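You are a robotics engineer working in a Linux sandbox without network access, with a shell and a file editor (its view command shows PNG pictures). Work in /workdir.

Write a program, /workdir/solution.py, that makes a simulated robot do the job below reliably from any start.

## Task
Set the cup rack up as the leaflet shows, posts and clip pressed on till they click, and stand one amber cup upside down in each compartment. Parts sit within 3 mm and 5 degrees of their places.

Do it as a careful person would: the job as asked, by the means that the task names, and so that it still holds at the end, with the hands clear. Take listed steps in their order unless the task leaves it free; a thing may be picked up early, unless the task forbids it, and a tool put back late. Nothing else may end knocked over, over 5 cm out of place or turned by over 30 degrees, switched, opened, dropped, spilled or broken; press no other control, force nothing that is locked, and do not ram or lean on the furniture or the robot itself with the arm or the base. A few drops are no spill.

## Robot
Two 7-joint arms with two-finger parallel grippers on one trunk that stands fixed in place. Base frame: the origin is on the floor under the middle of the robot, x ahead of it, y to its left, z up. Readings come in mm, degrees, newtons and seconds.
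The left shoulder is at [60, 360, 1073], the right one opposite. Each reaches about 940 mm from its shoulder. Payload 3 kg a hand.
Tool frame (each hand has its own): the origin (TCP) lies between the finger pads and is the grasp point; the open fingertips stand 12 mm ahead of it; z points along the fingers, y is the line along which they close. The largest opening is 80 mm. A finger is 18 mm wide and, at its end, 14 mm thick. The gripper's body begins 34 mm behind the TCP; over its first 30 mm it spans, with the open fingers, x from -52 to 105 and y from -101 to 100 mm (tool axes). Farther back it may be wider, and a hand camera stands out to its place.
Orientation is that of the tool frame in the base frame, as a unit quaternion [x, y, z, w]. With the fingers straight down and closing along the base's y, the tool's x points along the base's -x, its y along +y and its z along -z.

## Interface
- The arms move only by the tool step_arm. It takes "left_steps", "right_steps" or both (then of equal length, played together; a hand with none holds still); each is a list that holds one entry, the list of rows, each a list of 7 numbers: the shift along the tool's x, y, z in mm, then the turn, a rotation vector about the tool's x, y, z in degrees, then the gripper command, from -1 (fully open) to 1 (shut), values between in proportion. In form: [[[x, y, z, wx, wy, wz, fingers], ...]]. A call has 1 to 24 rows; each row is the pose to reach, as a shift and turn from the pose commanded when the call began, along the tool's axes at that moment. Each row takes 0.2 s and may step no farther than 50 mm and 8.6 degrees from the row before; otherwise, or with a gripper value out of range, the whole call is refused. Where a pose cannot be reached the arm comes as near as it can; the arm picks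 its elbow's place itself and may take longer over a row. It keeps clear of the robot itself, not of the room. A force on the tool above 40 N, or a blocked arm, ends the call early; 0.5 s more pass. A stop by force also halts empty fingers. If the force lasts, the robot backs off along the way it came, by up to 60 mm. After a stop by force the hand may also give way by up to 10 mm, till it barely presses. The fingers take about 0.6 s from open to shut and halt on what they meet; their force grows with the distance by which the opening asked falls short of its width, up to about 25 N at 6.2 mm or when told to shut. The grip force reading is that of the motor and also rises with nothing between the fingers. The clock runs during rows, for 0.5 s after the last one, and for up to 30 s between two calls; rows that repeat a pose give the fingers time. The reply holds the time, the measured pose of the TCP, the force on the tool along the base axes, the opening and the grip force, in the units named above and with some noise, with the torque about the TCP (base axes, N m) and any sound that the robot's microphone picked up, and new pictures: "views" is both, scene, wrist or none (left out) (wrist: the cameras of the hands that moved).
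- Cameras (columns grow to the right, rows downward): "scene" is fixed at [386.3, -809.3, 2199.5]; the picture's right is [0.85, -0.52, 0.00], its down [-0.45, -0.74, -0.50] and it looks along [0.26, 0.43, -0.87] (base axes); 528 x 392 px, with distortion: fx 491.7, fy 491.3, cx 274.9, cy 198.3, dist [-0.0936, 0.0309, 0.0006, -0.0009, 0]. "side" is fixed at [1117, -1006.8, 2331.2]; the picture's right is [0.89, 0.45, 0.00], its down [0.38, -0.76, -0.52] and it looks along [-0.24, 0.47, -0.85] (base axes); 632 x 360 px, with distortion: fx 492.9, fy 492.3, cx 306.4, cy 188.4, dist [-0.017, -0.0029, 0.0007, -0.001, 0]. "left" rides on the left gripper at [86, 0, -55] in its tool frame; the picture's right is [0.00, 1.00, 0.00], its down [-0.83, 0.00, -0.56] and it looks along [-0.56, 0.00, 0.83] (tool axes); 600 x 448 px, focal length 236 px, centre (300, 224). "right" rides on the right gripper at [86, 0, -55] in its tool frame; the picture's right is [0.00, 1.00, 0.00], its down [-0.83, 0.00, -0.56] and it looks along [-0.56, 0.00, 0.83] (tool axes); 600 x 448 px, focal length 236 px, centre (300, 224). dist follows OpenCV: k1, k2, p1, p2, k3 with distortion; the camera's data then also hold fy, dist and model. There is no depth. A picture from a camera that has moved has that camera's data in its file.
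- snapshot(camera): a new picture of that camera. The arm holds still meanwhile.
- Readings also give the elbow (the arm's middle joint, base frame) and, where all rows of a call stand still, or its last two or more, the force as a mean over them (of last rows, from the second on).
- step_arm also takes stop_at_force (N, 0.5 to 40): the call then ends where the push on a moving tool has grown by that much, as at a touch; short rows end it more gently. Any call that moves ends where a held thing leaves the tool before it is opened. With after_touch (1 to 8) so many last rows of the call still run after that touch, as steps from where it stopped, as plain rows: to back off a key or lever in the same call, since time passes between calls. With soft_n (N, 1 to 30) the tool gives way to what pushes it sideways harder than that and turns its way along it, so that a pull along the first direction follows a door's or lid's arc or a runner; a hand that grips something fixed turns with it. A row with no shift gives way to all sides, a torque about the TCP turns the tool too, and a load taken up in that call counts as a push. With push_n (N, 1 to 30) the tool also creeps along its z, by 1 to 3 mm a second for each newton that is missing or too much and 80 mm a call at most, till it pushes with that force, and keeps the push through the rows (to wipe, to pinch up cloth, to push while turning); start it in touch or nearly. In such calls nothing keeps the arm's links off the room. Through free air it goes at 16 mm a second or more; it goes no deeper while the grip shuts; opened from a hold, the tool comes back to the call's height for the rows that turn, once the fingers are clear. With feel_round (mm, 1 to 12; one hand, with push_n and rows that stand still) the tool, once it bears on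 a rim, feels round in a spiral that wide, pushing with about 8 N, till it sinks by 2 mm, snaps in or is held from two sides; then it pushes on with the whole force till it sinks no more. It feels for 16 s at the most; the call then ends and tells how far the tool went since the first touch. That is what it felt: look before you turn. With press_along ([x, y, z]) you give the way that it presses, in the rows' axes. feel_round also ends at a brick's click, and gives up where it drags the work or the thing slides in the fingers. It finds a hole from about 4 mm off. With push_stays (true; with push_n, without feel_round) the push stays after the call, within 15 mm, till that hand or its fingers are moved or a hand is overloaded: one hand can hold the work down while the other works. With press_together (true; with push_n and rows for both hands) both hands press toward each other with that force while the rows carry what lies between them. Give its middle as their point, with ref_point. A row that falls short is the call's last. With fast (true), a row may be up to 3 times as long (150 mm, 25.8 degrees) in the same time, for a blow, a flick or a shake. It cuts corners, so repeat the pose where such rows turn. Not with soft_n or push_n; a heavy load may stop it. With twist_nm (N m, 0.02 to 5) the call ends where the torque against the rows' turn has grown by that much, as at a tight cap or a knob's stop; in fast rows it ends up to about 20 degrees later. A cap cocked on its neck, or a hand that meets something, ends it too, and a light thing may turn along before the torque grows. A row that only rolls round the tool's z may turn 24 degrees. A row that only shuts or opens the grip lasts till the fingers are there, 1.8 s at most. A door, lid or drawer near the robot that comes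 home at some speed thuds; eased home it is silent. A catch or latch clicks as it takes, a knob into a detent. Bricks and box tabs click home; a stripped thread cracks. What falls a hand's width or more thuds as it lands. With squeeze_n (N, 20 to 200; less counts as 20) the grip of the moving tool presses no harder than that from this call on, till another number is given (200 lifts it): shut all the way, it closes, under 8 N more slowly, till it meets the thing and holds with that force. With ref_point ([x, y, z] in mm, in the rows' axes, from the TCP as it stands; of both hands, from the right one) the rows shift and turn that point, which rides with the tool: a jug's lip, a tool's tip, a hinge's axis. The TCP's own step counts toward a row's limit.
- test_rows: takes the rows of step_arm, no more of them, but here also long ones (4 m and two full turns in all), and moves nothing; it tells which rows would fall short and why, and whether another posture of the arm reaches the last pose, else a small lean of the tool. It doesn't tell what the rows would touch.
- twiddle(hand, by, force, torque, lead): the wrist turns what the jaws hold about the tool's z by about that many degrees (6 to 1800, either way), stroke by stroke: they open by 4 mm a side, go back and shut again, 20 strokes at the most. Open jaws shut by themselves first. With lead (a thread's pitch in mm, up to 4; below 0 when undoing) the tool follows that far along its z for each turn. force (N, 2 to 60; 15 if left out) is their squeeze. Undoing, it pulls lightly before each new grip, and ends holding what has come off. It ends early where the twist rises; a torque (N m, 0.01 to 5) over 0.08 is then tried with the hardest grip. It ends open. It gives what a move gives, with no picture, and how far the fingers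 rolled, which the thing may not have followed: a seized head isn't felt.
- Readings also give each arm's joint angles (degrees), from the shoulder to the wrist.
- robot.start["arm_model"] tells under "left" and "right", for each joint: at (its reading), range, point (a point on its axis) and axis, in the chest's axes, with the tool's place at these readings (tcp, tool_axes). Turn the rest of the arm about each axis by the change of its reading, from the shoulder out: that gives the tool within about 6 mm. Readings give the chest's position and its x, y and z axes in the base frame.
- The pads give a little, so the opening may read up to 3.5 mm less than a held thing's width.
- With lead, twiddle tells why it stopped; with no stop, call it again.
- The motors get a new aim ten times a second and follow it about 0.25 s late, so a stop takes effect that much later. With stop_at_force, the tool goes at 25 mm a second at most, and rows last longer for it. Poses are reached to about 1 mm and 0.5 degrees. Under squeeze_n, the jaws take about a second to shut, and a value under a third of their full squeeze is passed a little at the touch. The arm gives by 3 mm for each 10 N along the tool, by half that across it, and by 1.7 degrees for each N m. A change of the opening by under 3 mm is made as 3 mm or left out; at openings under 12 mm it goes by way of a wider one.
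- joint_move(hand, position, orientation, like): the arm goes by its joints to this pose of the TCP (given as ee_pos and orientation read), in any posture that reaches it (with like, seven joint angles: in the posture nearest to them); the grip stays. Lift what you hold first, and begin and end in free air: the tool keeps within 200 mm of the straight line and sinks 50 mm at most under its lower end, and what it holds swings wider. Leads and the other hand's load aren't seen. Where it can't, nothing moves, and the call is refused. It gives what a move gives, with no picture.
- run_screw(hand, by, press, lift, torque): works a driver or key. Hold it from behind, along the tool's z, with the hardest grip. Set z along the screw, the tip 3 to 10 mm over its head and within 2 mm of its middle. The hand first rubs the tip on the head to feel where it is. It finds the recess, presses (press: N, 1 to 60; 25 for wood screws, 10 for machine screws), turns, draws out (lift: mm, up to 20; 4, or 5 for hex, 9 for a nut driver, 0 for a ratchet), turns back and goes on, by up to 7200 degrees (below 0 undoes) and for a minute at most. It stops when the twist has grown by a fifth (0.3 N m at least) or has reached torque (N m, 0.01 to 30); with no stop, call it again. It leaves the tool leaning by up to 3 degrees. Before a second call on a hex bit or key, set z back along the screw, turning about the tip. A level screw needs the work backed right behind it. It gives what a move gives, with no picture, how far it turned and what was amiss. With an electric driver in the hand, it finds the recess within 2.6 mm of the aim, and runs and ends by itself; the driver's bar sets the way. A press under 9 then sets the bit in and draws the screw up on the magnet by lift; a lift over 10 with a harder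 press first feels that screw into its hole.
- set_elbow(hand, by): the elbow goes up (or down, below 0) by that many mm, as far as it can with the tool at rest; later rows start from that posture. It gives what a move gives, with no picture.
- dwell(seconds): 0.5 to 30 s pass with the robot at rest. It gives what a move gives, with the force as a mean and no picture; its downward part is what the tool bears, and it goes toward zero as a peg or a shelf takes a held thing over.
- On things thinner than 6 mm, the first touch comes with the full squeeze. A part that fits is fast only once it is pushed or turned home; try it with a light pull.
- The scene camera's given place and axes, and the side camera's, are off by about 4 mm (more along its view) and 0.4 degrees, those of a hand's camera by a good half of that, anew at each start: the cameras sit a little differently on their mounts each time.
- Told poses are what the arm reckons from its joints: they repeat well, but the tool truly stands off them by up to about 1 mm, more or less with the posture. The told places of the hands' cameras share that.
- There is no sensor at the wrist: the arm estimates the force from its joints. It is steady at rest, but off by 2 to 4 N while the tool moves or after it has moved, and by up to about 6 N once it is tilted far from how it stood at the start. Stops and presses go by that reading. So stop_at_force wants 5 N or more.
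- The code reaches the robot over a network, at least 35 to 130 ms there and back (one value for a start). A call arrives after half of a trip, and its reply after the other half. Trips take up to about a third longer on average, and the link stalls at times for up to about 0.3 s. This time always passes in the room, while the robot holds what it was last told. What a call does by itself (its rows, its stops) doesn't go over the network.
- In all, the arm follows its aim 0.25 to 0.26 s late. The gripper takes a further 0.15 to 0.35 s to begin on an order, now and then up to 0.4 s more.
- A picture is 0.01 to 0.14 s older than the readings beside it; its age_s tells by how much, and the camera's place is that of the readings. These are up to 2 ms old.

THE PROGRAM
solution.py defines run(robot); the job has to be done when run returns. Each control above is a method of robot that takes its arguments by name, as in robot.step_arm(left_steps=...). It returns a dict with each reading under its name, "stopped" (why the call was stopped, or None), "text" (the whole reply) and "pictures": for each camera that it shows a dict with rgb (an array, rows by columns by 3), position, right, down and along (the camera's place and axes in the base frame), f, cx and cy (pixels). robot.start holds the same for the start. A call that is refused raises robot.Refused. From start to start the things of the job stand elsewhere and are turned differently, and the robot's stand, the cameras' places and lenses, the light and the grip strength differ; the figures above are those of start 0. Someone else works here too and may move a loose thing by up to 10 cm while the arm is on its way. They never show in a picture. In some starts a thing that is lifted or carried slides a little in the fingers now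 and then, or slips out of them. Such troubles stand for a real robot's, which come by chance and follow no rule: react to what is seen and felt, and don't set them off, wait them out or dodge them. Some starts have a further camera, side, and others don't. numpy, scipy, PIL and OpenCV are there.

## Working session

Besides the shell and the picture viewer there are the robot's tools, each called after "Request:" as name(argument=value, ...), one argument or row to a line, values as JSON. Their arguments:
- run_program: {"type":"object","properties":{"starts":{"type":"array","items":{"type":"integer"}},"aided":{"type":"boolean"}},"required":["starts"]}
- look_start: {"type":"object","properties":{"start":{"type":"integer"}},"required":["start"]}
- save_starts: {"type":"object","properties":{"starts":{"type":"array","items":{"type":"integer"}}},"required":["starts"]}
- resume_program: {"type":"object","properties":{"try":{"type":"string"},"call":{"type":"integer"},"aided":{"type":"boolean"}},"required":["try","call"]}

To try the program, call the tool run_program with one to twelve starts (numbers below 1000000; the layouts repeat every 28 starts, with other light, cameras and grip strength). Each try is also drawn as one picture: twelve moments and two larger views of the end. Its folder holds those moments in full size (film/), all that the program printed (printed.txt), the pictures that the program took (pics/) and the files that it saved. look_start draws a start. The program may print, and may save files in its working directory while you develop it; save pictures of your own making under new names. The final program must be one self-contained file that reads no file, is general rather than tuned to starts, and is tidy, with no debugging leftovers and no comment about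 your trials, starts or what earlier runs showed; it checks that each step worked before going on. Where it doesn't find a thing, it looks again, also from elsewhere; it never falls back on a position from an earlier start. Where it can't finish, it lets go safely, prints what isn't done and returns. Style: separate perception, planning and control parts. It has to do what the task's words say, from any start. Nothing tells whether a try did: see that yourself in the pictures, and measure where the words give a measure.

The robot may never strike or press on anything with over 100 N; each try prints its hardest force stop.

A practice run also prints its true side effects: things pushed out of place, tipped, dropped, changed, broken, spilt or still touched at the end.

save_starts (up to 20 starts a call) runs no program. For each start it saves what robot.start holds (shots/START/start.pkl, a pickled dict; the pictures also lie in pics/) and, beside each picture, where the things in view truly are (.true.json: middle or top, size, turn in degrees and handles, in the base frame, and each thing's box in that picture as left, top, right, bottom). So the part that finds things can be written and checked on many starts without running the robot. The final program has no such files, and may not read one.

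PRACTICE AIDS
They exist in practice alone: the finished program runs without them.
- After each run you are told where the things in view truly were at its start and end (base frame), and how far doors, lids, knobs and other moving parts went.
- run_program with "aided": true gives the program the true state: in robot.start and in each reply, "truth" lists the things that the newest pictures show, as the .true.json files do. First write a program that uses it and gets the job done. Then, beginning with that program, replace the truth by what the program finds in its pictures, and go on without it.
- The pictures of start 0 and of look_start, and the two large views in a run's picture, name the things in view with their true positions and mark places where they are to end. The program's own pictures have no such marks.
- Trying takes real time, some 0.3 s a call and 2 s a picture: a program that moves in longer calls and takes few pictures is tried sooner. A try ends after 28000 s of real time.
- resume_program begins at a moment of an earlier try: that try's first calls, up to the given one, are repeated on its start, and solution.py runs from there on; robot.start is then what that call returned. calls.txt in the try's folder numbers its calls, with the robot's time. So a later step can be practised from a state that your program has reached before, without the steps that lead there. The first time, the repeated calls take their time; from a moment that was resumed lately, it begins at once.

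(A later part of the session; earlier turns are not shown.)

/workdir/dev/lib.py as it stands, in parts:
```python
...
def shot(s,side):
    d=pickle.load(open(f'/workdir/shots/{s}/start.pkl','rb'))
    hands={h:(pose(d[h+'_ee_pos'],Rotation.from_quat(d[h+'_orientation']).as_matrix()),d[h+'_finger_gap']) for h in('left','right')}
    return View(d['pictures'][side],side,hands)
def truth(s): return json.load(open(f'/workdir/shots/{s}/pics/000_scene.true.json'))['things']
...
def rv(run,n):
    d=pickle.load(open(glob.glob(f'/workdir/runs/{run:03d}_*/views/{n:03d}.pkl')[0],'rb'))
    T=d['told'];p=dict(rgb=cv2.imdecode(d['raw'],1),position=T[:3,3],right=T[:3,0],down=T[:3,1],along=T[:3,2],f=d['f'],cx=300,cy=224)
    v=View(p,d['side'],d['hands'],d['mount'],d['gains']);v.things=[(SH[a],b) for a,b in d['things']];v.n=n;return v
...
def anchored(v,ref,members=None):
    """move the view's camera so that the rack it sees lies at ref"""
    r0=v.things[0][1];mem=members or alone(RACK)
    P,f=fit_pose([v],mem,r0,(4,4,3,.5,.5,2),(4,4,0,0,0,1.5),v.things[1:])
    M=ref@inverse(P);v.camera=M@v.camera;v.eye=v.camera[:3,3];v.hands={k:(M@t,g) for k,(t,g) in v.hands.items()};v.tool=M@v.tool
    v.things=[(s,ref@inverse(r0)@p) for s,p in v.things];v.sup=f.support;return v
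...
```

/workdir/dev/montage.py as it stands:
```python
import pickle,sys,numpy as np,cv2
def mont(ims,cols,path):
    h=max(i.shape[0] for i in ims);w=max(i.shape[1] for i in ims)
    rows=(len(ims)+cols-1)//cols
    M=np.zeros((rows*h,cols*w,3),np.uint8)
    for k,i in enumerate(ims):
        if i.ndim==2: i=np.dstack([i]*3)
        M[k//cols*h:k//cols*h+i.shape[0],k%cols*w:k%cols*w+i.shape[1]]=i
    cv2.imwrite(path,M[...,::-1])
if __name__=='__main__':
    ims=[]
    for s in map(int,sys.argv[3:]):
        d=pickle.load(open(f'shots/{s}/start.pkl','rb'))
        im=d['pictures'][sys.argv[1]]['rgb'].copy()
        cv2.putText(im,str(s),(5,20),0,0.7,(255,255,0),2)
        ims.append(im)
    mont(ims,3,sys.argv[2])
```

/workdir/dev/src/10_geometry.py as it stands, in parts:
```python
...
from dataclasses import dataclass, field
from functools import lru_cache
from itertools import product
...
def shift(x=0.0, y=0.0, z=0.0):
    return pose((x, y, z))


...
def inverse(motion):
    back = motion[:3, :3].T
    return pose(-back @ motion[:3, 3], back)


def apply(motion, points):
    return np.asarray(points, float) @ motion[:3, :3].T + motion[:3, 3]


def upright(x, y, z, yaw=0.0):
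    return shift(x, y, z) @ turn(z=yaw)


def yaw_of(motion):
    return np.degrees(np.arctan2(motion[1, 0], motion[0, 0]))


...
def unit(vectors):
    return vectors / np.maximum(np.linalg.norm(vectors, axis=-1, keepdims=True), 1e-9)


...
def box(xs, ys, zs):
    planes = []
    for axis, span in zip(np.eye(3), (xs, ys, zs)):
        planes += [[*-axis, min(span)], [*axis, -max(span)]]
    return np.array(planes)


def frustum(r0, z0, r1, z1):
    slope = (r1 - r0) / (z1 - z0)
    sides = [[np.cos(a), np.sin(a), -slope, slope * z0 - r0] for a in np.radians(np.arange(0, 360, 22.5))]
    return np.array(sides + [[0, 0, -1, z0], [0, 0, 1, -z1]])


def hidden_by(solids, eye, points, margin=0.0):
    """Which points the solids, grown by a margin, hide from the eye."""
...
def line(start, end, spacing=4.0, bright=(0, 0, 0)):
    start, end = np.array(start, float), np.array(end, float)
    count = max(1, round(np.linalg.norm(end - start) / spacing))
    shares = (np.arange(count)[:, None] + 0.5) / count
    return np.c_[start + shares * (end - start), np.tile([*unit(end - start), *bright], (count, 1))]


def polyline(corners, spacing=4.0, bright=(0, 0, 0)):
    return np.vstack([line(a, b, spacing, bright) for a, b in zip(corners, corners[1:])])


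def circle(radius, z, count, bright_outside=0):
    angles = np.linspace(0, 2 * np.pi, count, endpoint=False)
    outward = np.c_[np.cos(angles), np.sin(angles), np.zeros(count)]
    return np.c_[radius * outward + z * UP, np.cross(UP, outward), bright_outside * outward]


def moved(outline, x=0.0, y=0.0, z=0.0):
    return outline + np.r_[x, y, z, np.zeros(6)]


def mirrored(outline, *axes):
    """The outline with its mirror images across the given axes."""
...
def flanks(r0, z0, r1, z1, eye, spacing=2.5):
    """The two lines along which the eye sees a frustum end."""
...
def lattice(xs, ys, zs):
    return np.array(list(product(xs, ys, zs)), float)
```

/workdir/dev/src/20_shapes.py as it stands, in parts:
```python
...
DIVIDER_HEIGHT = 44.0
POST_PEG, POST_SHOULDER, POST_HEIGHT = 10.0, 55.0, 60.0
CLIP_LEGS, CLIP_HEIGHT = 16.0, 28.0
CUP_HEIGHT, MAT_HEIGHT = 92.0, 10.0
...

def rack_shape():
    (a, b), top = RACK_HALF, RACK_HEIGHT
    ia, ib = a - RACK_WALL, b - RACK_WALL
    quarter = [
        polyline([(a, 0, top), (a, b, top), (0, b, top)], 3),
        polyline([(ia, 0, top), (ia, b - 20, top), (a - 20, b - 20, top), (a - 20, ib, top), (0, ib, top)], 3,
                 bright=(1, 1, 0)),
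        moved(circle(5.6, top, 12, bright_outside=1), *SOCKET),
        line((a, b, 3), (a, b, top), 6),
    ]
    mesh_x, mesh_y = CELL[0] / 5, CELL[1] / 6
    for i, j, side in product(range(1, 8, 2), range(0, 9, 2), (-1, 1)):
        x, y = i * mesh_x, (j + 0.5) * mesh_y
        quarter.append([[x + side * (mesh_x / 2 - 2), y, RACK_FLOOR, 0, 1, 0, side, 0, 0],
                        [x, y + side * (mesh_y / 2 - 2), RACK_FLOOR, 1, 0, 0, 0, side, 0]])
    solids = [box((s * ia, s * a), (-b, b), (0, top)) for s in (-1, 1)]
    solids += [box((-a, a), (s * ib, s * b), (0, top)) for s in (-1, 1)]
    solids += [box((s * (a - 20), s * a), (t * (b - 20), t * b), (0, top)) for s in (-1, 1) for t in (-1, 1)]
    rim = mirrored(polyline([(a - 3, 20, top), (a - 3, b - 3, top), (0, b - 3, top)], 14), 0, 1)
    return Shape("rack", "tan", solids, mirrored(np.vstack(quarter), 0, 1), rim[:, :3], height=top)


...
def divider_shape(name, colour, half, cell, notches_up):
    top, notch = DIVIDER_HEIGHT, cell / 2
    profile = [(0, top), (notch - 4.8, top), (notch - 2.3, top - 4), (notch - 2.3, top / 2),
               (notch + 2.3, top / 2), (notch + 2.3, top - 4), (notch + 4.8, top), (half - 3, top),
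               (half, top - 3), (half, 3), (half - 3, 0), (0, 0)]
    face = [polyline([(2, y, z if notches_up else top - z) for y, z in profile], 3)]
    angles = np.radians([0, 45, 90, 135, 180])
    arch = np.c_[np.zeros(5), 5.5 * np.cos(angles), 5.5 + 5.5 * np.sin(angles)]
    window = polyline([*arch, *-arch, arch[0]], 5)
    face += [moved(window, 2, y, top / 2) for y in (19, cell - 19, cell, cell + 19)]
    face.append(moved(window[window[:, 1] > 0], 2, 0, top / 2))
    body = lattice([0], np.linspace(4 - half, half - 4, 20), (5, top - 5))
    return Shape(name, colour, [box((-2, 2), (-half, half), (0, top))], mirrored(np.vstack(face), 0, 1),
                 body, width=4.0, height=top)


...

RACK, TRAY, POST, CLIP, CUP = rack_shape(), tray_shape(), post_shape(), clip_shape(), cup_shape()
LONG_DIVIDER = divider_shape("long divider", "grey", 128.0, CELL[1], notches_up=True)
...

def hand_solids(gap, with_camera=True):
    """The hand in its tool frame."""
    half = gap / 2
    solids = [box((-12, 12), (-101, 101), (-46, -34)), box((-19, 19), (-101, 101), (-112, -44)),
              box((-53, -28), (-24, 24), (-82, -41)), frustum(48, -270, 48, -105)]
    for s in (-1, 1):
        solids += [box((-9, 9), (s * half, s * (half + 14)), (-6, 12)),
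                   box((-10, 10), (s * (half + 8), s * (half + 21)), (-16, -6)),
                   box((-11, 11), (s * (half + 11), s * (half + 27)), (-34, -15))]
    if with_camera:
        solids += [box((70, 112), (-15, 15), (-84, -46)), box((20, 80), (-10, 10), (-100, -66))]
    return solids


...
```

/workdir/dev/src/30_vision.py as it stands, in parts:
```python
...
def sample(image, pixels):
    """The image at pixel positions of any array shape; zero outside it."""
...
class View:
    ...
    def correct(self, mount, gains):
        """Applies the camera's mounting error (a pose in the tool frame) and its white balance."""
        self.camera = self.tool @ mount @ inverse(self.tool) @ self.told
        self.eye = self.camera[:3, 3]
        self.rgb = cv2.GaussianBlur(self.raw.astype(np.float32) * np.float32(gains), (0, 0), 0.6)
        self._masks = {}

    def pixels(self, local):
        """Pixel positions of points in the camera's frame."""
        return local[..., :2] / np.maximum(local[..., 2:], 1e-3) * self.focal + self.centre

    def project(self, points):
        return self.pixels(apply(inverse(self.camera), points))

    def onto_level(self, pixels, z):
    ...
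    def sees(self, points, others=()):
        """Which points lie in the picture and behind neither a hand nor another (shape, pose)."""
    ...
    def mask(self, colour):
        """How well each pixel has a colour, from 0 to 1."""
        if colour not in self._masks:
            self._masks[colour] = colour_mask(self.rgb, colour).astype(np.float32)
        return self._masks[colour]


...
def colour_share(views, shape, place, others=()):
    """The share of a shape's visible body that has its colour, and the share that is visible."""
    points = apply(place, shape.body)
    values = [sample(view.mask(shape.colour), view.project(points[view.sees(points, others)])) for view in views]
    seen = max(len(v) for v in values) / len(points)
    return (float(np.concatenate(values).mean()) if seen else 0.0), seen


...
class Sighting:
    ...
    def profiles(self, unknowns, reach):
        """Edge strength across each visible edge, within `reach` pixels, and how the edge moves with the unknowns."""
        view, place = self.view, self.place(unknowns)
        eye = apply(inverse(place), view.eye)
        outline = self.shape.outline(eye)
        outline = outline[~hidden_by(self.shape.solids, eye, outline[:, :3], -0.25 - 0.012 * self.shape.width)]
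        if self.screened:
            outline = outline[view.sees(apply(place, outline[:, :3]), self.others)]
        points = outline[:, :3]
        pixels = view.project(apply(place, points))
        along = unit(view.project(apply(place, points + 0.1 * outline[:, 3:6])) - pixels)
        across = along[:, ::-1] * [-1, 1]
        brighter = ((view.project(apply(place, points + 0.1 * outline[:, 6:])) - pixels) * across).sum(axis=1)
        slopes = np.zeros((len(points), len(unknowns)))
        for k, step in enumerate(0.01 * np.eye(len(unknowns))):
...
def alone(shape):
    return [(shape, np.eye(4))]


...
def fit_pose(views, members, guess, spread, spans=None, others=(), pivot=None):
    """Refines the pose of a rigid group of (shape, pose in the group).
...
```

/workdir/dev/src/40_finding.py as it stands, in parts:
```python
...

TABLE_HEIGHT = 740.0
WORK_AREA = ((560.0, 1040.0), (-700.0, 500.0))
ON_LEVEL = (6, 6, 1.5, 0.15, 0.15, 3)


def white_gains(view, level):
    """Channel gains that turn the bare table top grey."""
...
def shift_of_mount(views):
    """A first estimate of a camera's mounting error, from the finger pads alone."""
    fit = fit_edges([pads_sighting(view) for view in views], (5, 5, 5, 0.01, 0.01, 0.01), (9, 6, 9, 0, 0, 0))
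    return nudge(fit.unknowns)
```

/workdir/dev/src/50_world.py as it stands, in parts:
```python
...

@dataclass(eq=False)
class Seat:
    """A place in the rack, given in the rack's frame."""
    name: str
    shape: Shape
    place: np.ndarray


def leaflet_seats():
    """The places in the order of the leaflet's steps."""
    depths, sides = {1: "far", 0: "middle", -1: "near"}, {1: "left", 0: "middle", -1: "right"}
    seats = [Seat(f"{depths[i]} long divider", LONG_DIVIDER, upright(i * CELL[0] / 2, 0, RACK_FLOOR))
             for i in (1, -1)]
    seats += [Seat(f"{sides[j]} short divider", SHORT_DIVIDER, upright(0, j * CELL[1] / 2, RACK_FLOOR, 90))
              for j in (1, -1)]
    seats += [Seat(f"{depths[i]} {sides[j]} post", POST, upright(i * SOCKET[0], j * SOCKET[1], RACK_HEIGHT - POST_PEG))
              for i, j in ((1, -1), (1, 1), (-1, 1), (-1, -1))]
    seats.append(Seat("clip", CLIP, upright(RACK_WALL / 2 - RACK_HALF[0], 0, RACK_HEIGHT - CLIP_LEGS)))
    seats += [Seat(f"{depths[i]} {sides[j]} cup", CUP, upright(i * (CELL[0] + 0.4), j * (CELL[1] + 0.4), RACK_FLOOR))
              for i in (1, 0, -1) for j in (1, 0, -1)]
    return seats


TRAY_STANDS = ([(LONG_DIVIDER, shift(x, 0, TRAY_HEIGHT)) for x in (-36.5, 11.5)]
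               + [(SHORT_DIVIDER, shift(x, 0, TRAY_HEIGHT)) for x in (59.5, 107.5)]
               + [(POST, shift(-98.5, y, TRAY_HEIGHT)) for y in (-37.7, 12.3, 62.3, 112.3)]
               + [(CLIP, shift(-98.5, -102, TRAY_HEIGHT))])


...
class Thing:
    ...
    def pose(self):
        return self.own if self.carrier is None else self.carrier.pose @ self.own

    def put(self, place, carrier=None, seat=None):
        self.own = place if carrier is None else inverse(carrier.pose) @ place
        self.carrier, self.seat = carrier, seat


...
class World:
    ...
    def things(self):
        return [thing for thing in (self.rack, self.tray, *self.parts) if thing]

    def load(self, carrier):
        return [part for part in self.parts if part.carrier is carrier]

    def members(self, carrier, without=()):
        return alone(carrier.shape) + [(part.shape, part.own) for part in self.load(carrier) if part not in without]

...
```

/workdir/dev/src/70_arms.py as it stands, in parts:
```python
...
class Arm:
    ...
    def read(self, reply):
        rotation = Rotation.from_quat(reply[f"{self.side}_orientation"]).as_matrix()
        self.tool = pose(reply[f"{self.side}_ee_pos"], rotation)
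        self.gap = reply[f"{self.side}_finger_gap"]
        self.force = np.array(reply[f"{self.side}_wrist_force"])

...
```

View /tmp/a.png

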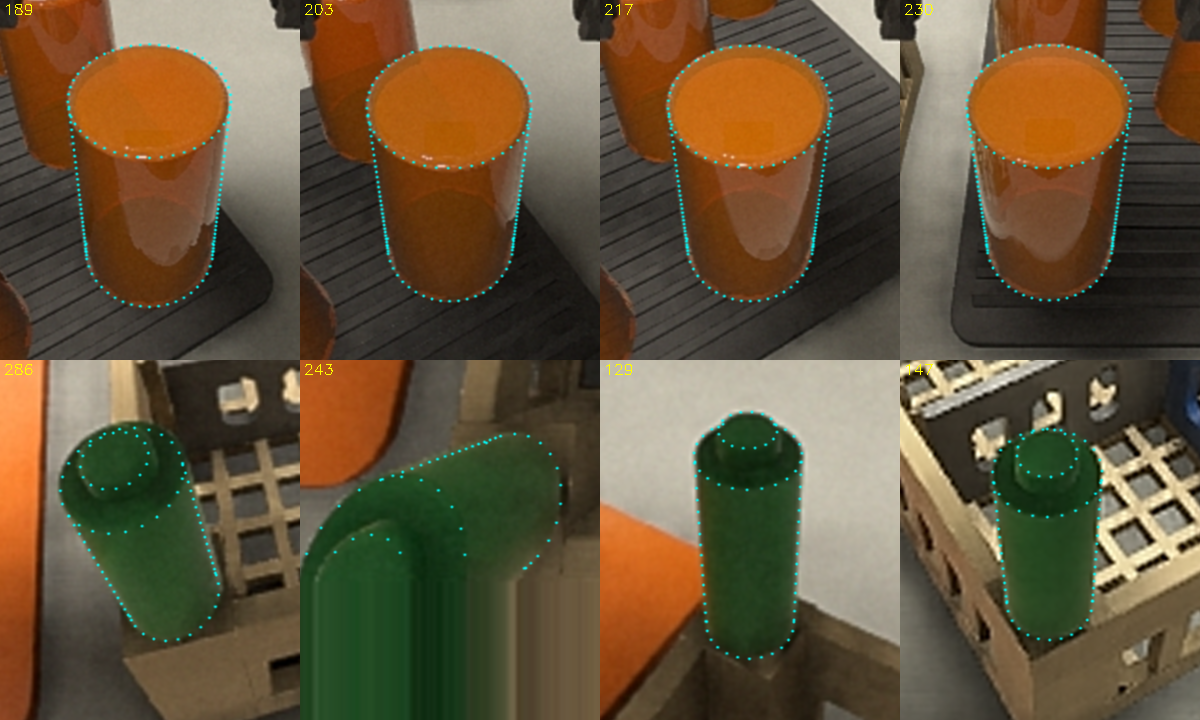

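```bash
cd /workdir/runs/006_start0; grep -n -B2 -A1 "left the tool" log.txt | sed "s/'stops so far[^}]*//" | cut -c1-330; grep -n -A1 "passed its limit" log.txt | cut -c1-420; grep -o "'heard': '[^']*'" log.txt | sort | uniq -c; grep -n "heard" log.txt | cut -c1-90
```

```text
399-#232 t=429.1 w=443 set_fingers R [ 696.5 -335.2  834.3] gap 47.1 F [ 0.7 -0.1 -1. ]  {}
400-#233 t=430.9 w=444  R [ 695.8 -335.   859.8] gap 47.1 F [ 2.3 -0.1 -4.6]  {}
401:#234 t=432.2 w=445 travel R [ 695.6 -335.9  914.5] gap 37.2 F [ 2.2  0.7 -2.1]  {'stopped': 'stopped in row 4 (right hand): the held thing left the tool; the commanded pose is now the measured one', }
402-#235 look right 
--
468-#274 t=514.6 w=521 set_fingers R [ 855.1 -336.3  833.8] gap 45.9 F [ 0.1 -1.1 -0.5]  {}
469-#275 t=516.4 w=523  R [ 855.1 -335.8  858.3] gap 45.9 F [ 1.7  0.2 -1.6]  {}
470:#276 t=517.9 w=524 travel R [ 855.2 -336.4  946.1] gap 36.0 F [ 1.7  0.4 -1.2]  {'stopped': 'stopped in row 6 (right hand): the held thing left the tool; the commanded pose is now the measured one', }
471-#277 look right 
280:#161 t=290.1 w=296  L [ 603.1 -220.4  913. ] gap 17.1 F [ 1.5 -1.4 -0.3] {'stop_at_force': 8} {'stopped': 'stopped in row 3 (left hand): the force on the tool passed its limit at 43 N (the readings are from after the stop) (hand on the other arm); the commanded pose is now the measured one', 'stops so far': '1, the hardest at 43 N', 'stopped in row 3 (left hand)': 'the force on the tool passed its limit at 43 N (
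281-  left [-9.78 23.94 69.2  -3.58 -3.15 -0.21]
      3 'heard': 'snap'
181:#106 t=194.4 w=202  R [ 801.9 -246.7  844.9] gap 17.1 F [-8.6 -2.3 19.5] {'stop_at_for
215:#125 t=230.9 w=237  R [802.6   3.8 842.5] gap 17.1 F [-5.6 -4.  16.9] {'stop_at_force'
248:#143 t=262.4 w=268  L [593.7   1.5 843.4] gap 17.1 F [-5.   3.8 25.2] {'stop_at_force'
```

```bash
cd /workdir/dev; python3 - <<'EOF'
import re
p='src/20_shapes.py';s=open(p).read()
s=s.replace("POST_PEG, POST_SHOULDER, POST_HEIGHT = 10.0, 55.0, 60.0\nCLIP_LEGS, CLIP_HEIGHT = 16.0, 28.0","POST_PEG, POST_SHOULDER, POST_HEIGHT = 11.0, 55.0, 60.0\nCLIP_LEGS, CLIP_HEIGHT = 18.0, 30.0")
a=s.index("@dataclass(eq=False)\nclass Shape");b=s.index("def rack_shape")
s=s[:a]+'''@dataclass(eq=False)
class Shape:
    """`body` holds points that show the colour; `rounds` are frustums, `windows` edges on the x faces."""
    name: str
    colour: str
    solids: list
    edges: np.ndarray
    body: np.ndarray = None
    rounds: tuple = ()
    windows: np.ndarray = field(default_factory=lambda: np.zeros((0, 9)))
    width: float = 0.0
    height: float = 0.0

    def outline(self, eye):
        """The edges that an eye, given in the shape's frame, sees."""
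        windows = self.windows[np.abs(unit(eye - self.windows[:, :3])[:, 0]) > 0.25]
        edges = np.vstack([self.edges, windows] + [flanks(*section, eye) for section in self.rounds])
        return edges[~hidden_by(self.solids, eye, edges[:, :3], -0.25 - 0.012 * self.width)]

    @cached_property
    def skin(self):
        """Points spread over the surface."""
        rings = [circle(r, z, 16) for r0, z0, r1, z1 in self.rounds
                 for r, z in np.linspace((r0, z0), (r1, z1), 2 + int((z1 - z0) / 10))]
        return np.vstack([self.edges] + rings)[:, :3]


'''+s[b:]
a=s.index("    face = [polyline([(2, y, z if");b=s.index("RACK, TRAY, POST, CLIP, CUP =")
s=s[:a]+'''    corners = [(2, y, z if notches_up else top - z) for y, z in profile]
    edges = [polyline(corners, 3)] + [line((0, y, z), (2, y, z)) for _, y, z in corners[1:-1]]
    angles = np.radians([0, 45, 90, 135, 180])
    arch = np.c_[np.zeros(5), 5.5 * np.cos(angles), 5.5 + 5.5 * np.sin(angles)]
    window = polyline([*arch, *-arch, arch[0]], 5)
    windows = [moved(window, 2, y, top / 2) for y in (19, cell - 19, cell, cell + 19)]
    windows.append(moved(window[window[:, 1] > 0], 2, 0, top / 2))
    body = lattice([0], np.linspace(4 - half, half - 4, 20), (5, top - 5))
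    return Shape(name, colour, [box((-2, 2), (-half, half), (0, top))], mirrored(np.vstack(edges), 0, 1), body,
                 windows=mirrored(np.vstack(windows), 0, 1), width=4.0, height=top)


def post_shape():
    rounds = ((4.7, 1.5, 4.7, POST_PEG), (8.8, POST_PEG, 8.8, POST_SHOULDER), (4.7, POST_SHOULDER, 4.7, POST_HEIGHT))
    edges = np.vstack([circle(8.8, POST_PEG, 24), circle(8.8, POST_SHOULDER, 24), circle(4.7, POST_HEIGHT, 14)])
    return Shape("post", "green", [frustum(*section) for section in rounds], edges,
                 lattice((-4, 4), (-4, 4), np.linspace(15, 50, 6)), rounds, width=18.0, height=POST_HEIGHT)


def clip_shape():
    side, slot, half, top = 6.5, 3.4, 19.7, CLIP_HEIGHT
    edges = np.vstack([polyline([(side, 0, 0), (side, half, 0), (side, half, top), (side, 0, top)], 2),
                       polyline([(0, half, CLIP_LEGS), (slot, half, CLIP_LEGS), (slot, half, 3)], 2),
                       line((0, half, top), (side, half, top), 1.5)])
    solids = [box((-side, side), (-half, half), (CLIP_LEGS, top))]
    solids += [box((s * slot, s * side), (-half, half), (0, top)) for s in (-1, 1)]
    return Shape("clip", "red", solids, mirrored(edges, 0, 1),
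                 lattice((-4.5, 4.5), np.linspace(-16, 16, 5), (6, 16, 26)), width=2 * side, height=top)


def cup_shape():
    rounds = ((28, 1, 22.9, CUP_HEIGHT - 1),)
    edges = np.vstack([circle(28, 1, 48), circle(22.9, CUP_HEIGHT - 1, 56)])
    body = np.vstack([circle(17, z, 8) for z in (15, 40, 65, 88)])[:, :3]
    return Shape("cup", "amber", [frustum(*rounds[0])], edges, body, rounds, width=47.0, height=CUP_HEIGHT)


'''+s[b:]
s=s.replace('def hand_solids(gap, with_camera=True):','@lru_cache(maxsize=64)\ndef hand_solids(gap, with_camera=True):')
open(p,'w').write(s)
p='src/10_geometry.py';s=open(p).read()
s=s.replace("from functools import lru_cache","from functools import cached_property, lru_cache")
open(p,'w').write(s)
p='src/30_vision.py';s=open(p).read()
s=s.replace('''        eye = apply(inverse(place), view.eye)
        outline = self.shape.outline(eye)
        outline = outline[~hidden_by(self.shape.solids, eye, outline[:, :3], -0.25 - 0.012 * self.shape.width)]
''','''        outline = self.shape.outline(apply(inverse(place), view.eye))
''')
open(p,'w').write(s)
EOF
mv src/50_world.py src/25_world.py
cat > /tmp/a.py <<'EOF'
from lib import *
# held fits with the corrected models
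for a,b in ((34,35),(50,51),(65,66),(81,82),(100,101),(119,120),(137,138),(176,177),(195,196),(209,210),(222,223),(235,236),(251,252),(264,265),(294,295),(308,309)):
    va,vb=rv(6,a),rv(6,b)
    k=min(range(len(va.things)),key=lambda i:np.linalg.norm(va.things[i][1][:3,3]+[0,0,va.things[i][0].height]-va.tool[:3,3]))
    sh,g=va.things[k];oth=va.things[:k]+va.things[k+1:]
    ra,f=fit_pose([va],alone(RACK),va.things[0][1],ON_LEVEL,(5,5,0,0,0,2),va.things[1:]);anchored(vb,ra)
    t=time.time();P,f=fit_pose([va,vb],alone(sh),g,(3,1,3,1,4,1),(4,0,6,0,4,0),oth,va.tool);t=time.time()-t
    P2,f2=fit_pose([va,vb],alone(sh),g,(9,1,9,1,12,1),(15,0,15,0,15,0),oth,va.tool)
    P3,f3=fit_pose([va],alone(sh),g,(3,1,3,1,4,1),(4,0,6,0,4,0),oth,va.tool)
    print(a,sh.name[:5],f.unknowns,round(f.support,2),'| wide',f2.unknowns[[0,2,4]],round(f2.support,2),'| one',f3.unknowns[[0,2,4]],round(f3.support,2),round(t,2))
EOF
python3 - < /tmp/a.py
```

```text
Traceback (most recent call last):
  File "<stdin>", line 1, in <module>
  File "/workdir/dev/lib.py", line 2, in <module>
    for f in sorted(glob.glob('/workdir/dev/src/[1-8]*.py')): exec(compile(open(f).read(),f,'exec'))
                                                              ~~~~^^^^^^^^^^^^^^^^^^^^^^^^^^^^^^^^^^
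  File "/workdir/dev/src/25_world.py", line 52, in <module>
    class World:
  File "/workdir/dev/src/25_world.py", line 53, in World
    level: float = TABLE_HEIGHT
                   ^^^^^^^^^^^^
NameError: name 'TABLE_HEIGHT' is not defined. Did you mean: 'RACK_HEIGHT'?
```

```bash
cd /workdir/dev; python3 - <<'EOF'
p='src/40_finding.py';s=open(p).read()
s=s.replace("TABLE_HEIGHT = 740.0\nWORK_AREA = ((560.0, 1040.0), (-700.0, 500.0))\n","")
open(p,'w').write(s)
p='src/25_world.py';s=open(p).read()
s=s.replace("@dataclass(eq=False)\nclass Seat:","TABLE_HEIGHT = 740.0\nWORK_AREA = ((560.0, 1040.0), (-700.0, 500.0))\n\n\n@dataclass(eq=False)\nclass Seat:")
open(p,'w').write(s)
EOF
python3 - < /tmp/a.py
```

```text
34 long  [ 0.73 -0.26  0.61  1.51 -0.15 -0.51] 0.38 | wide [ 0.74  0.61 -0.15] 0.38 | one [ 3.44 -1.32  0.37] 0.48 0.07
50 long  [ 0.53 -0.54 -0.41 -0.46  0.03  0.07] 0.5 | wide [ 0.55 -0.41  0.03] 0.5 | one [-8.31 -1.09  0.32] 0.65 0.05
65 short [ 1.4   0.93 -0.33  0.94  0.39 -0.89] 0.31 | wide [ 1.42 -0.36  0.38] 0.31 | one [ 0.11 -0.22  1.  ] 0.21 0.05
81 short [ 1.22 -0.3  -2.13 -0.1  -0.07 -0.04] 0.41 | wide [ 1.22 -2.12 -0.08] 0.41 | one [ 1.24 -2.15 -0.01] 0.59 0.05
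100 post [-0.68  0.05  0.38  0.09  0.45  0.  ] 0.41 | wide [-0.83  0.52  0.57] 0.41 | one [-0.36  0.16  0.45] 0.36 0.03
119 post [ 2.1  -0.21 -2.5  -0.19 -0.43  0.06] 0.48 | wide [ 2.34 -2.63 -0.8 ] 0.46 | one [ 0.51 -1.44  1.56] 0.38 0.04
137 post [ 0.66  0.41 -0.54  0.48 -0.59  0.  ] 0.32 | wide [ 0.81 -0.65 -0.73] 0.32 | one [-0.16  0.16 -0.09] 0.31 0.03
176 clip [-0.26 -0.05 -0.51  0.52  1.78 -0.1 ] 0.42 | wide [-0.26 -0.52  1.82] 0.42 | one [-0.42 -0.38  1.79] 0.56 0.04
195 cup [ 0.61  0.04 -0.4   0.2  -0.09 -0.02] 0.33 | wide [ 0.66 -0.48 -0.12] 0.32 | one [ 1.39 -1.28 -0.64] 0.23 0.05
209 cup [ 0.79 -0.15 -1.04 -0.1  -0.    0.  ] 0.27 | wide [ 0.85 -1.04 -0.07] 0.28 | one [ 3.   -1.67 -1.57] 0.19 0.05
222 cup [ 0.86  0.03 -0.15  0.07 -1.7   0.  ] 0.23 | wide [ 1.39 -0.31 -2.06] 0.23 | one [-1.01 -0.23  1.37] 0.21 0.05
235 cup [ 3.13 -0.22 -1.76  0.08  1.23  0.  ] 0.07 | wide [ 11.38 -14.73 -11.94] 0.12 | one [3.41 4.44 1.24] 0.11 0.05
251 cup [ 0.52  0.06 -0.25 -0.08 -0.1  -0.  ] 0.32 | wide [ 0.53 -0.25 -0.11] 0.32 | one [ 0.68 -0.39 -0.11] 0.27 0.05
264 cup [-0.64  0.14 -0.   -0.08  0.07 -0.  ] 0.26 | wide [-0.85  0.24  0.21] 0.27 | one [ 0.75 -0.15 -2.44] 0.26 0.05
294 cup [ 1.87  0.1   0.61 -0.32 -1.36  0.06] 0.27 | wide [ 2.11  0.4  -1.55] 0.28 | one [ 1.28  1.3  -1.07] 0.26 0.05
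308 cup [-0.08  0.31  0.48 -0.01  0.21  0.  ] 0.29 | wide [-0.34  0.36  0.47] 0.28 | one [-1.69 -1.11  2.14] 0.21 0.05
```

```bash
cd /workdir/dev; python3 - <<'EOF'
import pickle
d=pickle.load(open('/workdir/shots/0/start.pkl','rb'))
for s in ('left','right'):
    m=d['arm_model'][s]
    print(s,[k for k in m]); 
    js=m['joints'] if 'joints' in m else m
    print([j['range'] for j in js])
EOF
cat > src/45_tracking.py <<'EOF'
# ======================================================================================
# Perception: keeping what is known up to date
# ======================================================================================

LEAST_SUPPORT = 0.17


def confirmed(views, shape, place, fit, others):
    """Whether both the edges and the colour of a shape are seen where a fit has put it."""
    share, seen = colour_share(views, shape, place, others)
    return fit.support > LEAST_SUPPORT and seen > 0.1 and share > (0.75 if shape is RACK else 0.4)


def sight_carrier(world, views, carrier):
    """Where the views show the rack or the tray, close to its known place; None if it is not there."""
    others = world.others(carrier, *world.load(carrier))
    guess = upright(*carrier.pose[:2, 3], world.level, yaw_of(carrier.pose))
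    place, fit = fit_pose(views, world.members(carrier), guess, ON_LEVEL, (9, 9, 0, 0, 0, 3), others)
    return place if confirmed(views, carrier.shape, place, fit, world.others(carrier)) else None


def track_carrier(world, views, carrier):
    place = sight_carrier(world, views, carrier)
    if place is not None:
        carrier.put(place)
    return place is not None


def track_together(world, main, second, carrier):
    """Tracks a carrier in the main view, and moves the second view so that the two agree on it."""
    seen = sight_carrier(world, [second], carrier)
    if seen is None or not track_carrier(world, [main], carrier):
        return False
    second.displace(carrier.pose @ inverse(seen))
    return True


def track_part(world, views, part, spread, spans, pivot=None):
    others = world.others(part)
    place, fit = fit_pose(views, alone(part.shape), part.pose, spread, spans, others, pivot)
    seen = confirmed(views, part.shape, place, fit, others)
    if seen:
        part.put(place, part.carrier, part.seat)
    return seen


def track_standing(world, views, part):
    return track_part(world, views, part, (2, 2, 0.5, 0.2, 0.2, 1), (5, 5, 0, 0, 0, 0))


def track_held(world, views, part):
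    """Between the pads, a part can slide along them and turn about their closing line."""
    return track_part(world, views, part, (4, 1, 4, 1, 5, 1), (14, 0, 14, 0, 14, 0), part.carrier.pose)


EOF
cat >> src/40_finding.py <<'EOF'
def amber_discs(view, z, step=2.0):
    """Points on a level plane where the view shows a ring of edges as wide as a cup's top, with amber inside."""
    xs, ys = [np.arange(*span, step) for span in WORK_AREA]
    pixels = view.project(lattice(xs, ys, [z])).reshape(len(xs), len(ys), 2)
    along_x, along_y = np.gradient(cv2.GaussianBlur(sample(view.rgb, pixels), (0, 0), 0.7), axis=(0, 1))
    xx, yy, xy = [(a * b).sum(axis=2) for a, b in ((along_x, along_x), (along_y, along_y), (along_x, along_y))]
    x, y = np.mgrid[-28:29:step, -28:29:step]
    radius, angle = np.hypot(x, y), np.arctan2(y, x)
    ring = np.exp(-0.5 * ((radius - CUP.rounds[0][2]) / 1.5) ** 2)
    rings = sum(cv2.filter2D(part / (xx + yy + 12), -1, ring * wave(2 * angle) / ring.sum())
                for part, wave in ((xx - yy, np.cos), (2 * xy, np.sin)))
    scores = rings * cv2.filter2D(sample(view.mask("amber"), pixels), -1, (radius < 18) / np.sum(radius < 18))
    peaks = np.argwhere((scores > 0.2) & (scores >= maximum_filter(scores, 11)))
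    return [(xs[i], ys[j]) for i, j in sorted(peaks, key=lambda peak: -scores[tuple(peak)])[:16]]


def find_standing_cups(views, level, others):
    """The poses of the upside-down cups in the views that are not among the other (shape, pose)."""
    guesses = [shift(x, y, level + MAT_HEIGHT) for view in views for x, y in amber_discs(view, level + MAT_HEIGHT + 91)]
    fits = [fit_pose(views, alone(CUP), guess, (4, 4, 5, 0.1, 0.1, 0.1), (7, 7, 11, 0, 0, 0), others) for guess in guesses]
    found = []
    for place, _ in sorted(fits, key=lambda result: -result[1].support):
        screens = others + [(CUP, cup) for cup in found]
        if all(np.hypot(*(place - other)[:2, 3]) > 50 for shape, other in screens if shape is CUP):
            place, fit = fit_pose(views, alone(CUP), place, (4, 4, 5, 0.1, 0.1, 0.1), None, screens)
            if confirmed(views, CUP, place, fit, screens):
                found.append(place)
    return found


EOF
python3 - <<'EOF'
p='src/30_vision.py';s=open(p).read()
s=s.replace('''        self.eye = self.camera[:3, 3]
        self.rgb''','''        self.rgb''')
s=s.replace('''    def pixels(self, local):
        """Pixel positions of points in the camera's frame."""
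        return local[..., :2] / np.maximum(local[..., 2:], 1e-3) * self.focal + self.centre

    def project(self, points):
        return self.pixels(apply(inverse(self.camera), points))
''','''    def displace(self, motion):
        self.camera = motion @ self.camera

    @property
    def eye(self):
        return self.camera[:3, 3]

    def project(self, points):
        local = apply(inverse(self.camera), points)
        return local[..., :2] / np.maximum(local[..., 2:], 1e-3) * self.focal + self.centre
''')
open(p,'w').write(s)
p='lib.py';s=open(p).read()
s=s.replace("v.camera=M@v.camera;v.eye=v.camera[:3,3];","v.camera=M@v.camera;")
open(p,'w').write(s)
EOF
cat > /tmp/a.py <<'EOF'
from lib import *
import lib
c0=lib.confirmed
log=[]
def c(views,shape,place,fit,others):
    r=c0(views,shape,place,fit,others);log.append((place,fit.support,colour_share(views,shape,place,others),r));return r
lib.confirmed=c
for s in range(0,18):
    v=shot(s,'right');v.correct(shift_of_mount([v]),white_gains(v,740));log.clear()
    t=time.time();cups=find_standing_cups([v],740,[]);t=time.time()-t
    T=np.array([x['centre'] for x in truth(s) if x['name']=='amber cup'])
    d=[np.linalg.norm(T[:,:2]-p[:2,3],axis=1).min() for p,*_ in log]
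    print(s,v.tool[:3,3].round(),len(cups),round(t,1),'true',' '.join(f'{l[1]:.2f}' for l,e in zip(log,d) if e<9),'false',' '.join(f'{l[1]:.2f}' for l,e in zip(log,d) if e>=9))
EOF
python3 - < /tmp/a.py
```

```text
left ['at', 'range', 'point', 'axis', 'slides', 'tcp', 'tool_axes']
0 [ 534. -390. 1066.] 9 0.4 true 0.70 0.60 0.57 0.53 0.63 0.52 0.60 0.59 0.54 false 0.12 0.11 0.11 0.09
1 [ 326. -685. 1054.] 3 0.2 true 0.55 0.31 0.25 false 0.19 0.10
2 [ 326. -685. 1003.] 5 0.2 true 0.48 0.38 0.36 false 0.43 0.26
3 [ 329. -682. 1091.] 1 0.2 true 0.23 false 0.20 0.16 0.13 0.08
4 [ 329. -682. 1035.] 4 0.2 true 0.31 0.37 false 0.29 0.18
5 [ 511. -308. 1075.] 7 0.4 true 0.70 0.58 0.57 0.56 0.55 0.58 0.48 false 0.15 0.12 0.11 0.09 0.09
6 [ 553. -391. 1006.] 9 0.4 true 0.63 0.54 0.54 0.45 0.43 0.50 0.40 0.49 0.49 false 0.15 0.08
7 [ 329. -682. 1019.] 5 0.2 true 0.51 0.43 0.41 false 0.35 0.23
8 [ 553. -270. 1046.] 8 0.4 true 0.59 0.59 0.55 0.55 0.47 0.54 0.50 0.50 false 0.12 0.12 0.11 0.10 0.08
9 [ 329. -682.  997.] 6 0.2 true 0.47 0.44 0.47 false 0.35 0.33 0.50
10 [ 550. -394.  998.] 9 0.4 true 0.57 0.47 0.45 0.42 0.49 0.39 0.46 0.46 0.42 false 0.11 0.08
11 [ 331. -681. 1020.] 4 0.2 true 0.54 0.37 0.31 false 0.36 0.18
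12 [ 330. -682. 1032.] 4 0.2 true 0.32 0.30 0.36 false 0.24 0.10 0.10
13 [ 326. -684. 1070.] 4 0.2 true 0.37 0.30 0.35 false 0.52 0.13 0.14 0.04
14 [ 333. -679. 1008.] 3 0.2 true 0.42 0.45 false 0.21
15 [ 495. -333. 1039.] 9 0.4 true 0.61 0.50 0.47 0.43 0.41 0.49 0.44 0.31 false 0.25 0.09 0.09 0.08 0.06
16 [ 505. -268. 1067.] 7 0.4 true 0.57 0.56 0.55 0.51 0.45 0.56 0.47 false 0.13 0.12 0.11 0.10 0.09 0.08
17 [ 606. -296. 1076.] 7 0.4 true 0.62 0.60 0.68 0.55 0.53 0.49 0.46 0.41 false 0.14 0.14 0.11 0.10Traceback (most recent call last):
  File "<stdin>", line 7, in <module>
TypeError: string indices must be integers, not 'str'
```

```bash
cd /workdir/dev; python3 - <<'EOF'
import pickle,numpy as np
d=pickle.load(open('/workdir/shots/0/start.pkl','rb'))
for s in ('left','right'):
    m=d['arm_model'][s]
    print(s,m['range'])
m=d['arm_model']['right'];print(m['at'],np.round(m['point']).tolist(),np.round(m['axis'],2).tolist(),m['tcp'],m['tool_axes'],m['slides'])
for s in range(18):
    d=pickle.load(open(f'/workdir/shots/{s}/start.pkl','rb'))
    print(s,d['left_ee_pos'],np.round(d['left_orientation'],2),np.round(d['right_orientation'],2),np.round(d['right_joint angles']),d['chest position'])
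EOF
```

```text
left [[-164.0, 164.0], [-99.0, 99.0], [-164.0, 164.0], [6.0, 174.0], [-164.0, 164.0], [-33.0, 179.0], [-209.0, 119.0]]
right [[-164.0, 164.0], [-99.0, 99.0], [-164.0, 164.0], [6.0, 174.0], [-164.0, 164.0], [-33.0, 179.0], [-209.0, 119.0]]
[-3.28, -11.97, -0.23, 132.86, -0.06, 59.04, -3.49] [[60.0, -360.0, 0.0], [60.0, -360.0, 0.0], [-5.0, -356.0, 309.0], [75.0, -361.0, 326.0], [446.0, -384.0, 200.0], [446.0, -384.0, 200.0], [534.0, -389.0, 93.0]] [[0.0, 0.0, 1.0], [0.06, 1.0, 0.0], [-0.21, 0.01, 0.98], [0.06, 1.0, 0.0], [0.86, -0.05, -0.51], [0.06, 1.0, 0.0], [0.0, -0.0, -1.0]] [534.4, -389.2, -7.0] [[-1.0, -0.0002, -0.0011], [-0.0002, 1.0, -0.0001], [0.0011, -0.0001, -1.0]] [False, False, False, False, False, False, False]
0 [510.8, 176.7, 1001.5] [0. 1. 0. 0.] [0. 1. 0. 0.] [ -3. -12.  -0. 133.  -0.  59.  -4.] [-0.0, -0.2, 1073.0]
1 [564.7, 200.7, 1060.8] [0. 1. 0. 0.] [0. 1. 0. 0.] [-51. -21.  -0. 144.   0.  58. -51.] [-0.0, 0.0, 1073.0]
2 [530.5, 154.8, 1028.0] [0. 1. 0. 0.] [0. 1. 0. 0.] [-52. -17.   1. 148.   0.  49. -51.] [0.1, -0.1, 1073.0]
3 [504.1, 174.6, 1093.9] [0. 1. 0. 0.] [0. 1. 0. 0.] [-50. -23.  -1. 140.  -0.  63. -50.] [-0.0, 0.1, 1073.1]
4 [531.0, 159.7, 1049.0] [0. 1. 0. 0.] [0. 1. 0. 0.] [-50. -20.   0. 145.   0.  54. -50.] [0.0, -0.2, 1073.0]
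5 [628.9, 119.0, 1090.8] [ 0.  1. -0.  0.] [0. 1. 0. 0.] [  2. -16.   5. 136.   2.  60.   5.] [0.0, -0.1, 1073.1]
6 [542.7, 167.7, 1062.2] [0. 1. 0. 0.] [-0.  1.  0. -0.] [ -5.  -4.   1. 134.   0.  50.  -4.] [-0.0, -0.1, 1073.2]
7 [400.9, 605.5, 1017.7] [0. 1. 0. 0.] [0. 1. 0. 0.] [-52. -18.   1. 146.   0.  52. -51.] [0.1, -0.1, 1073.1]
8 [624.4, 142.4, 1032.0] [-0.  1.  0.  0.] [0. 1. 0. 0.] [  6.  -6.   4. 130.   1.  56.  10.] [-0.1, -0.1, 1073.0]
9 [573.7, 218.6, 1040.6] [0. 1. 0. 0.] [-0.  1.  0.  0.] [-51. -16.   1. 148.   0.  48. -51.] [-0.2, -0.0, 1072.9]
10 [547.1, 92.4, 1016.3] [0. 1. 0. 0.] [0. 1. 0. 0.] [ -5.  -4.   1. 135.   0.  49.  -4.] [-0.0, -0.0, 1073.0]
11 [593.3, 216.8, 989.9] [0. 1. 0. 0.] [-0.  1.  0.  0.] [-50. -18.   0. 146.   0.  52. -50.] [0.0, 0.1, 1073.0]
12 [400.3, 606.7, 1010.2] [0. 1. 0. 0.] [0. 1. 0. 0.] [-52. -19.   2. 146.   1.  54. -50.] [0.0, 0.0, 1072.8]
13 [623.8, 105.8, 1020.7] [0. 1. 0. 0.] [0. 1. 0. 0.] [-50. -22.  -0. 142.  -0.  60. -50.] [0.1, -0.0, 1073.1]
14 [551.4, 219.6, 1056.5] [0. 1. 0. 0.] [0. 1. 0. 0.] [-50. -17.   1. 147.   0.  50. -50.] [0.2, -0.1, 1073.1]
15 [559.7, 152.6, 1022.5] [-0.  1. -0.  0.] [0. 1. 0. 0.] [ -0. -17.   4. 142.   1.  55.   3.] [-0.0, 0.2, 1072.8]
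16 [671.3, 143.7, 1093.9] [ 0.  1.  0. -0.] [-0.  1.  0.  0.] [  6. -16.   5. 136.   2.  59.  10.] [0.1, -0.0, 1072.9]
17 [542.1, 112.6, 1070.7] [0. 1. 0. 0.] [0. 1. 0. 0.] [  5.   0.   2. 118.   0.  62.   7.] [-0.0, 0.0, 1072.9]
```

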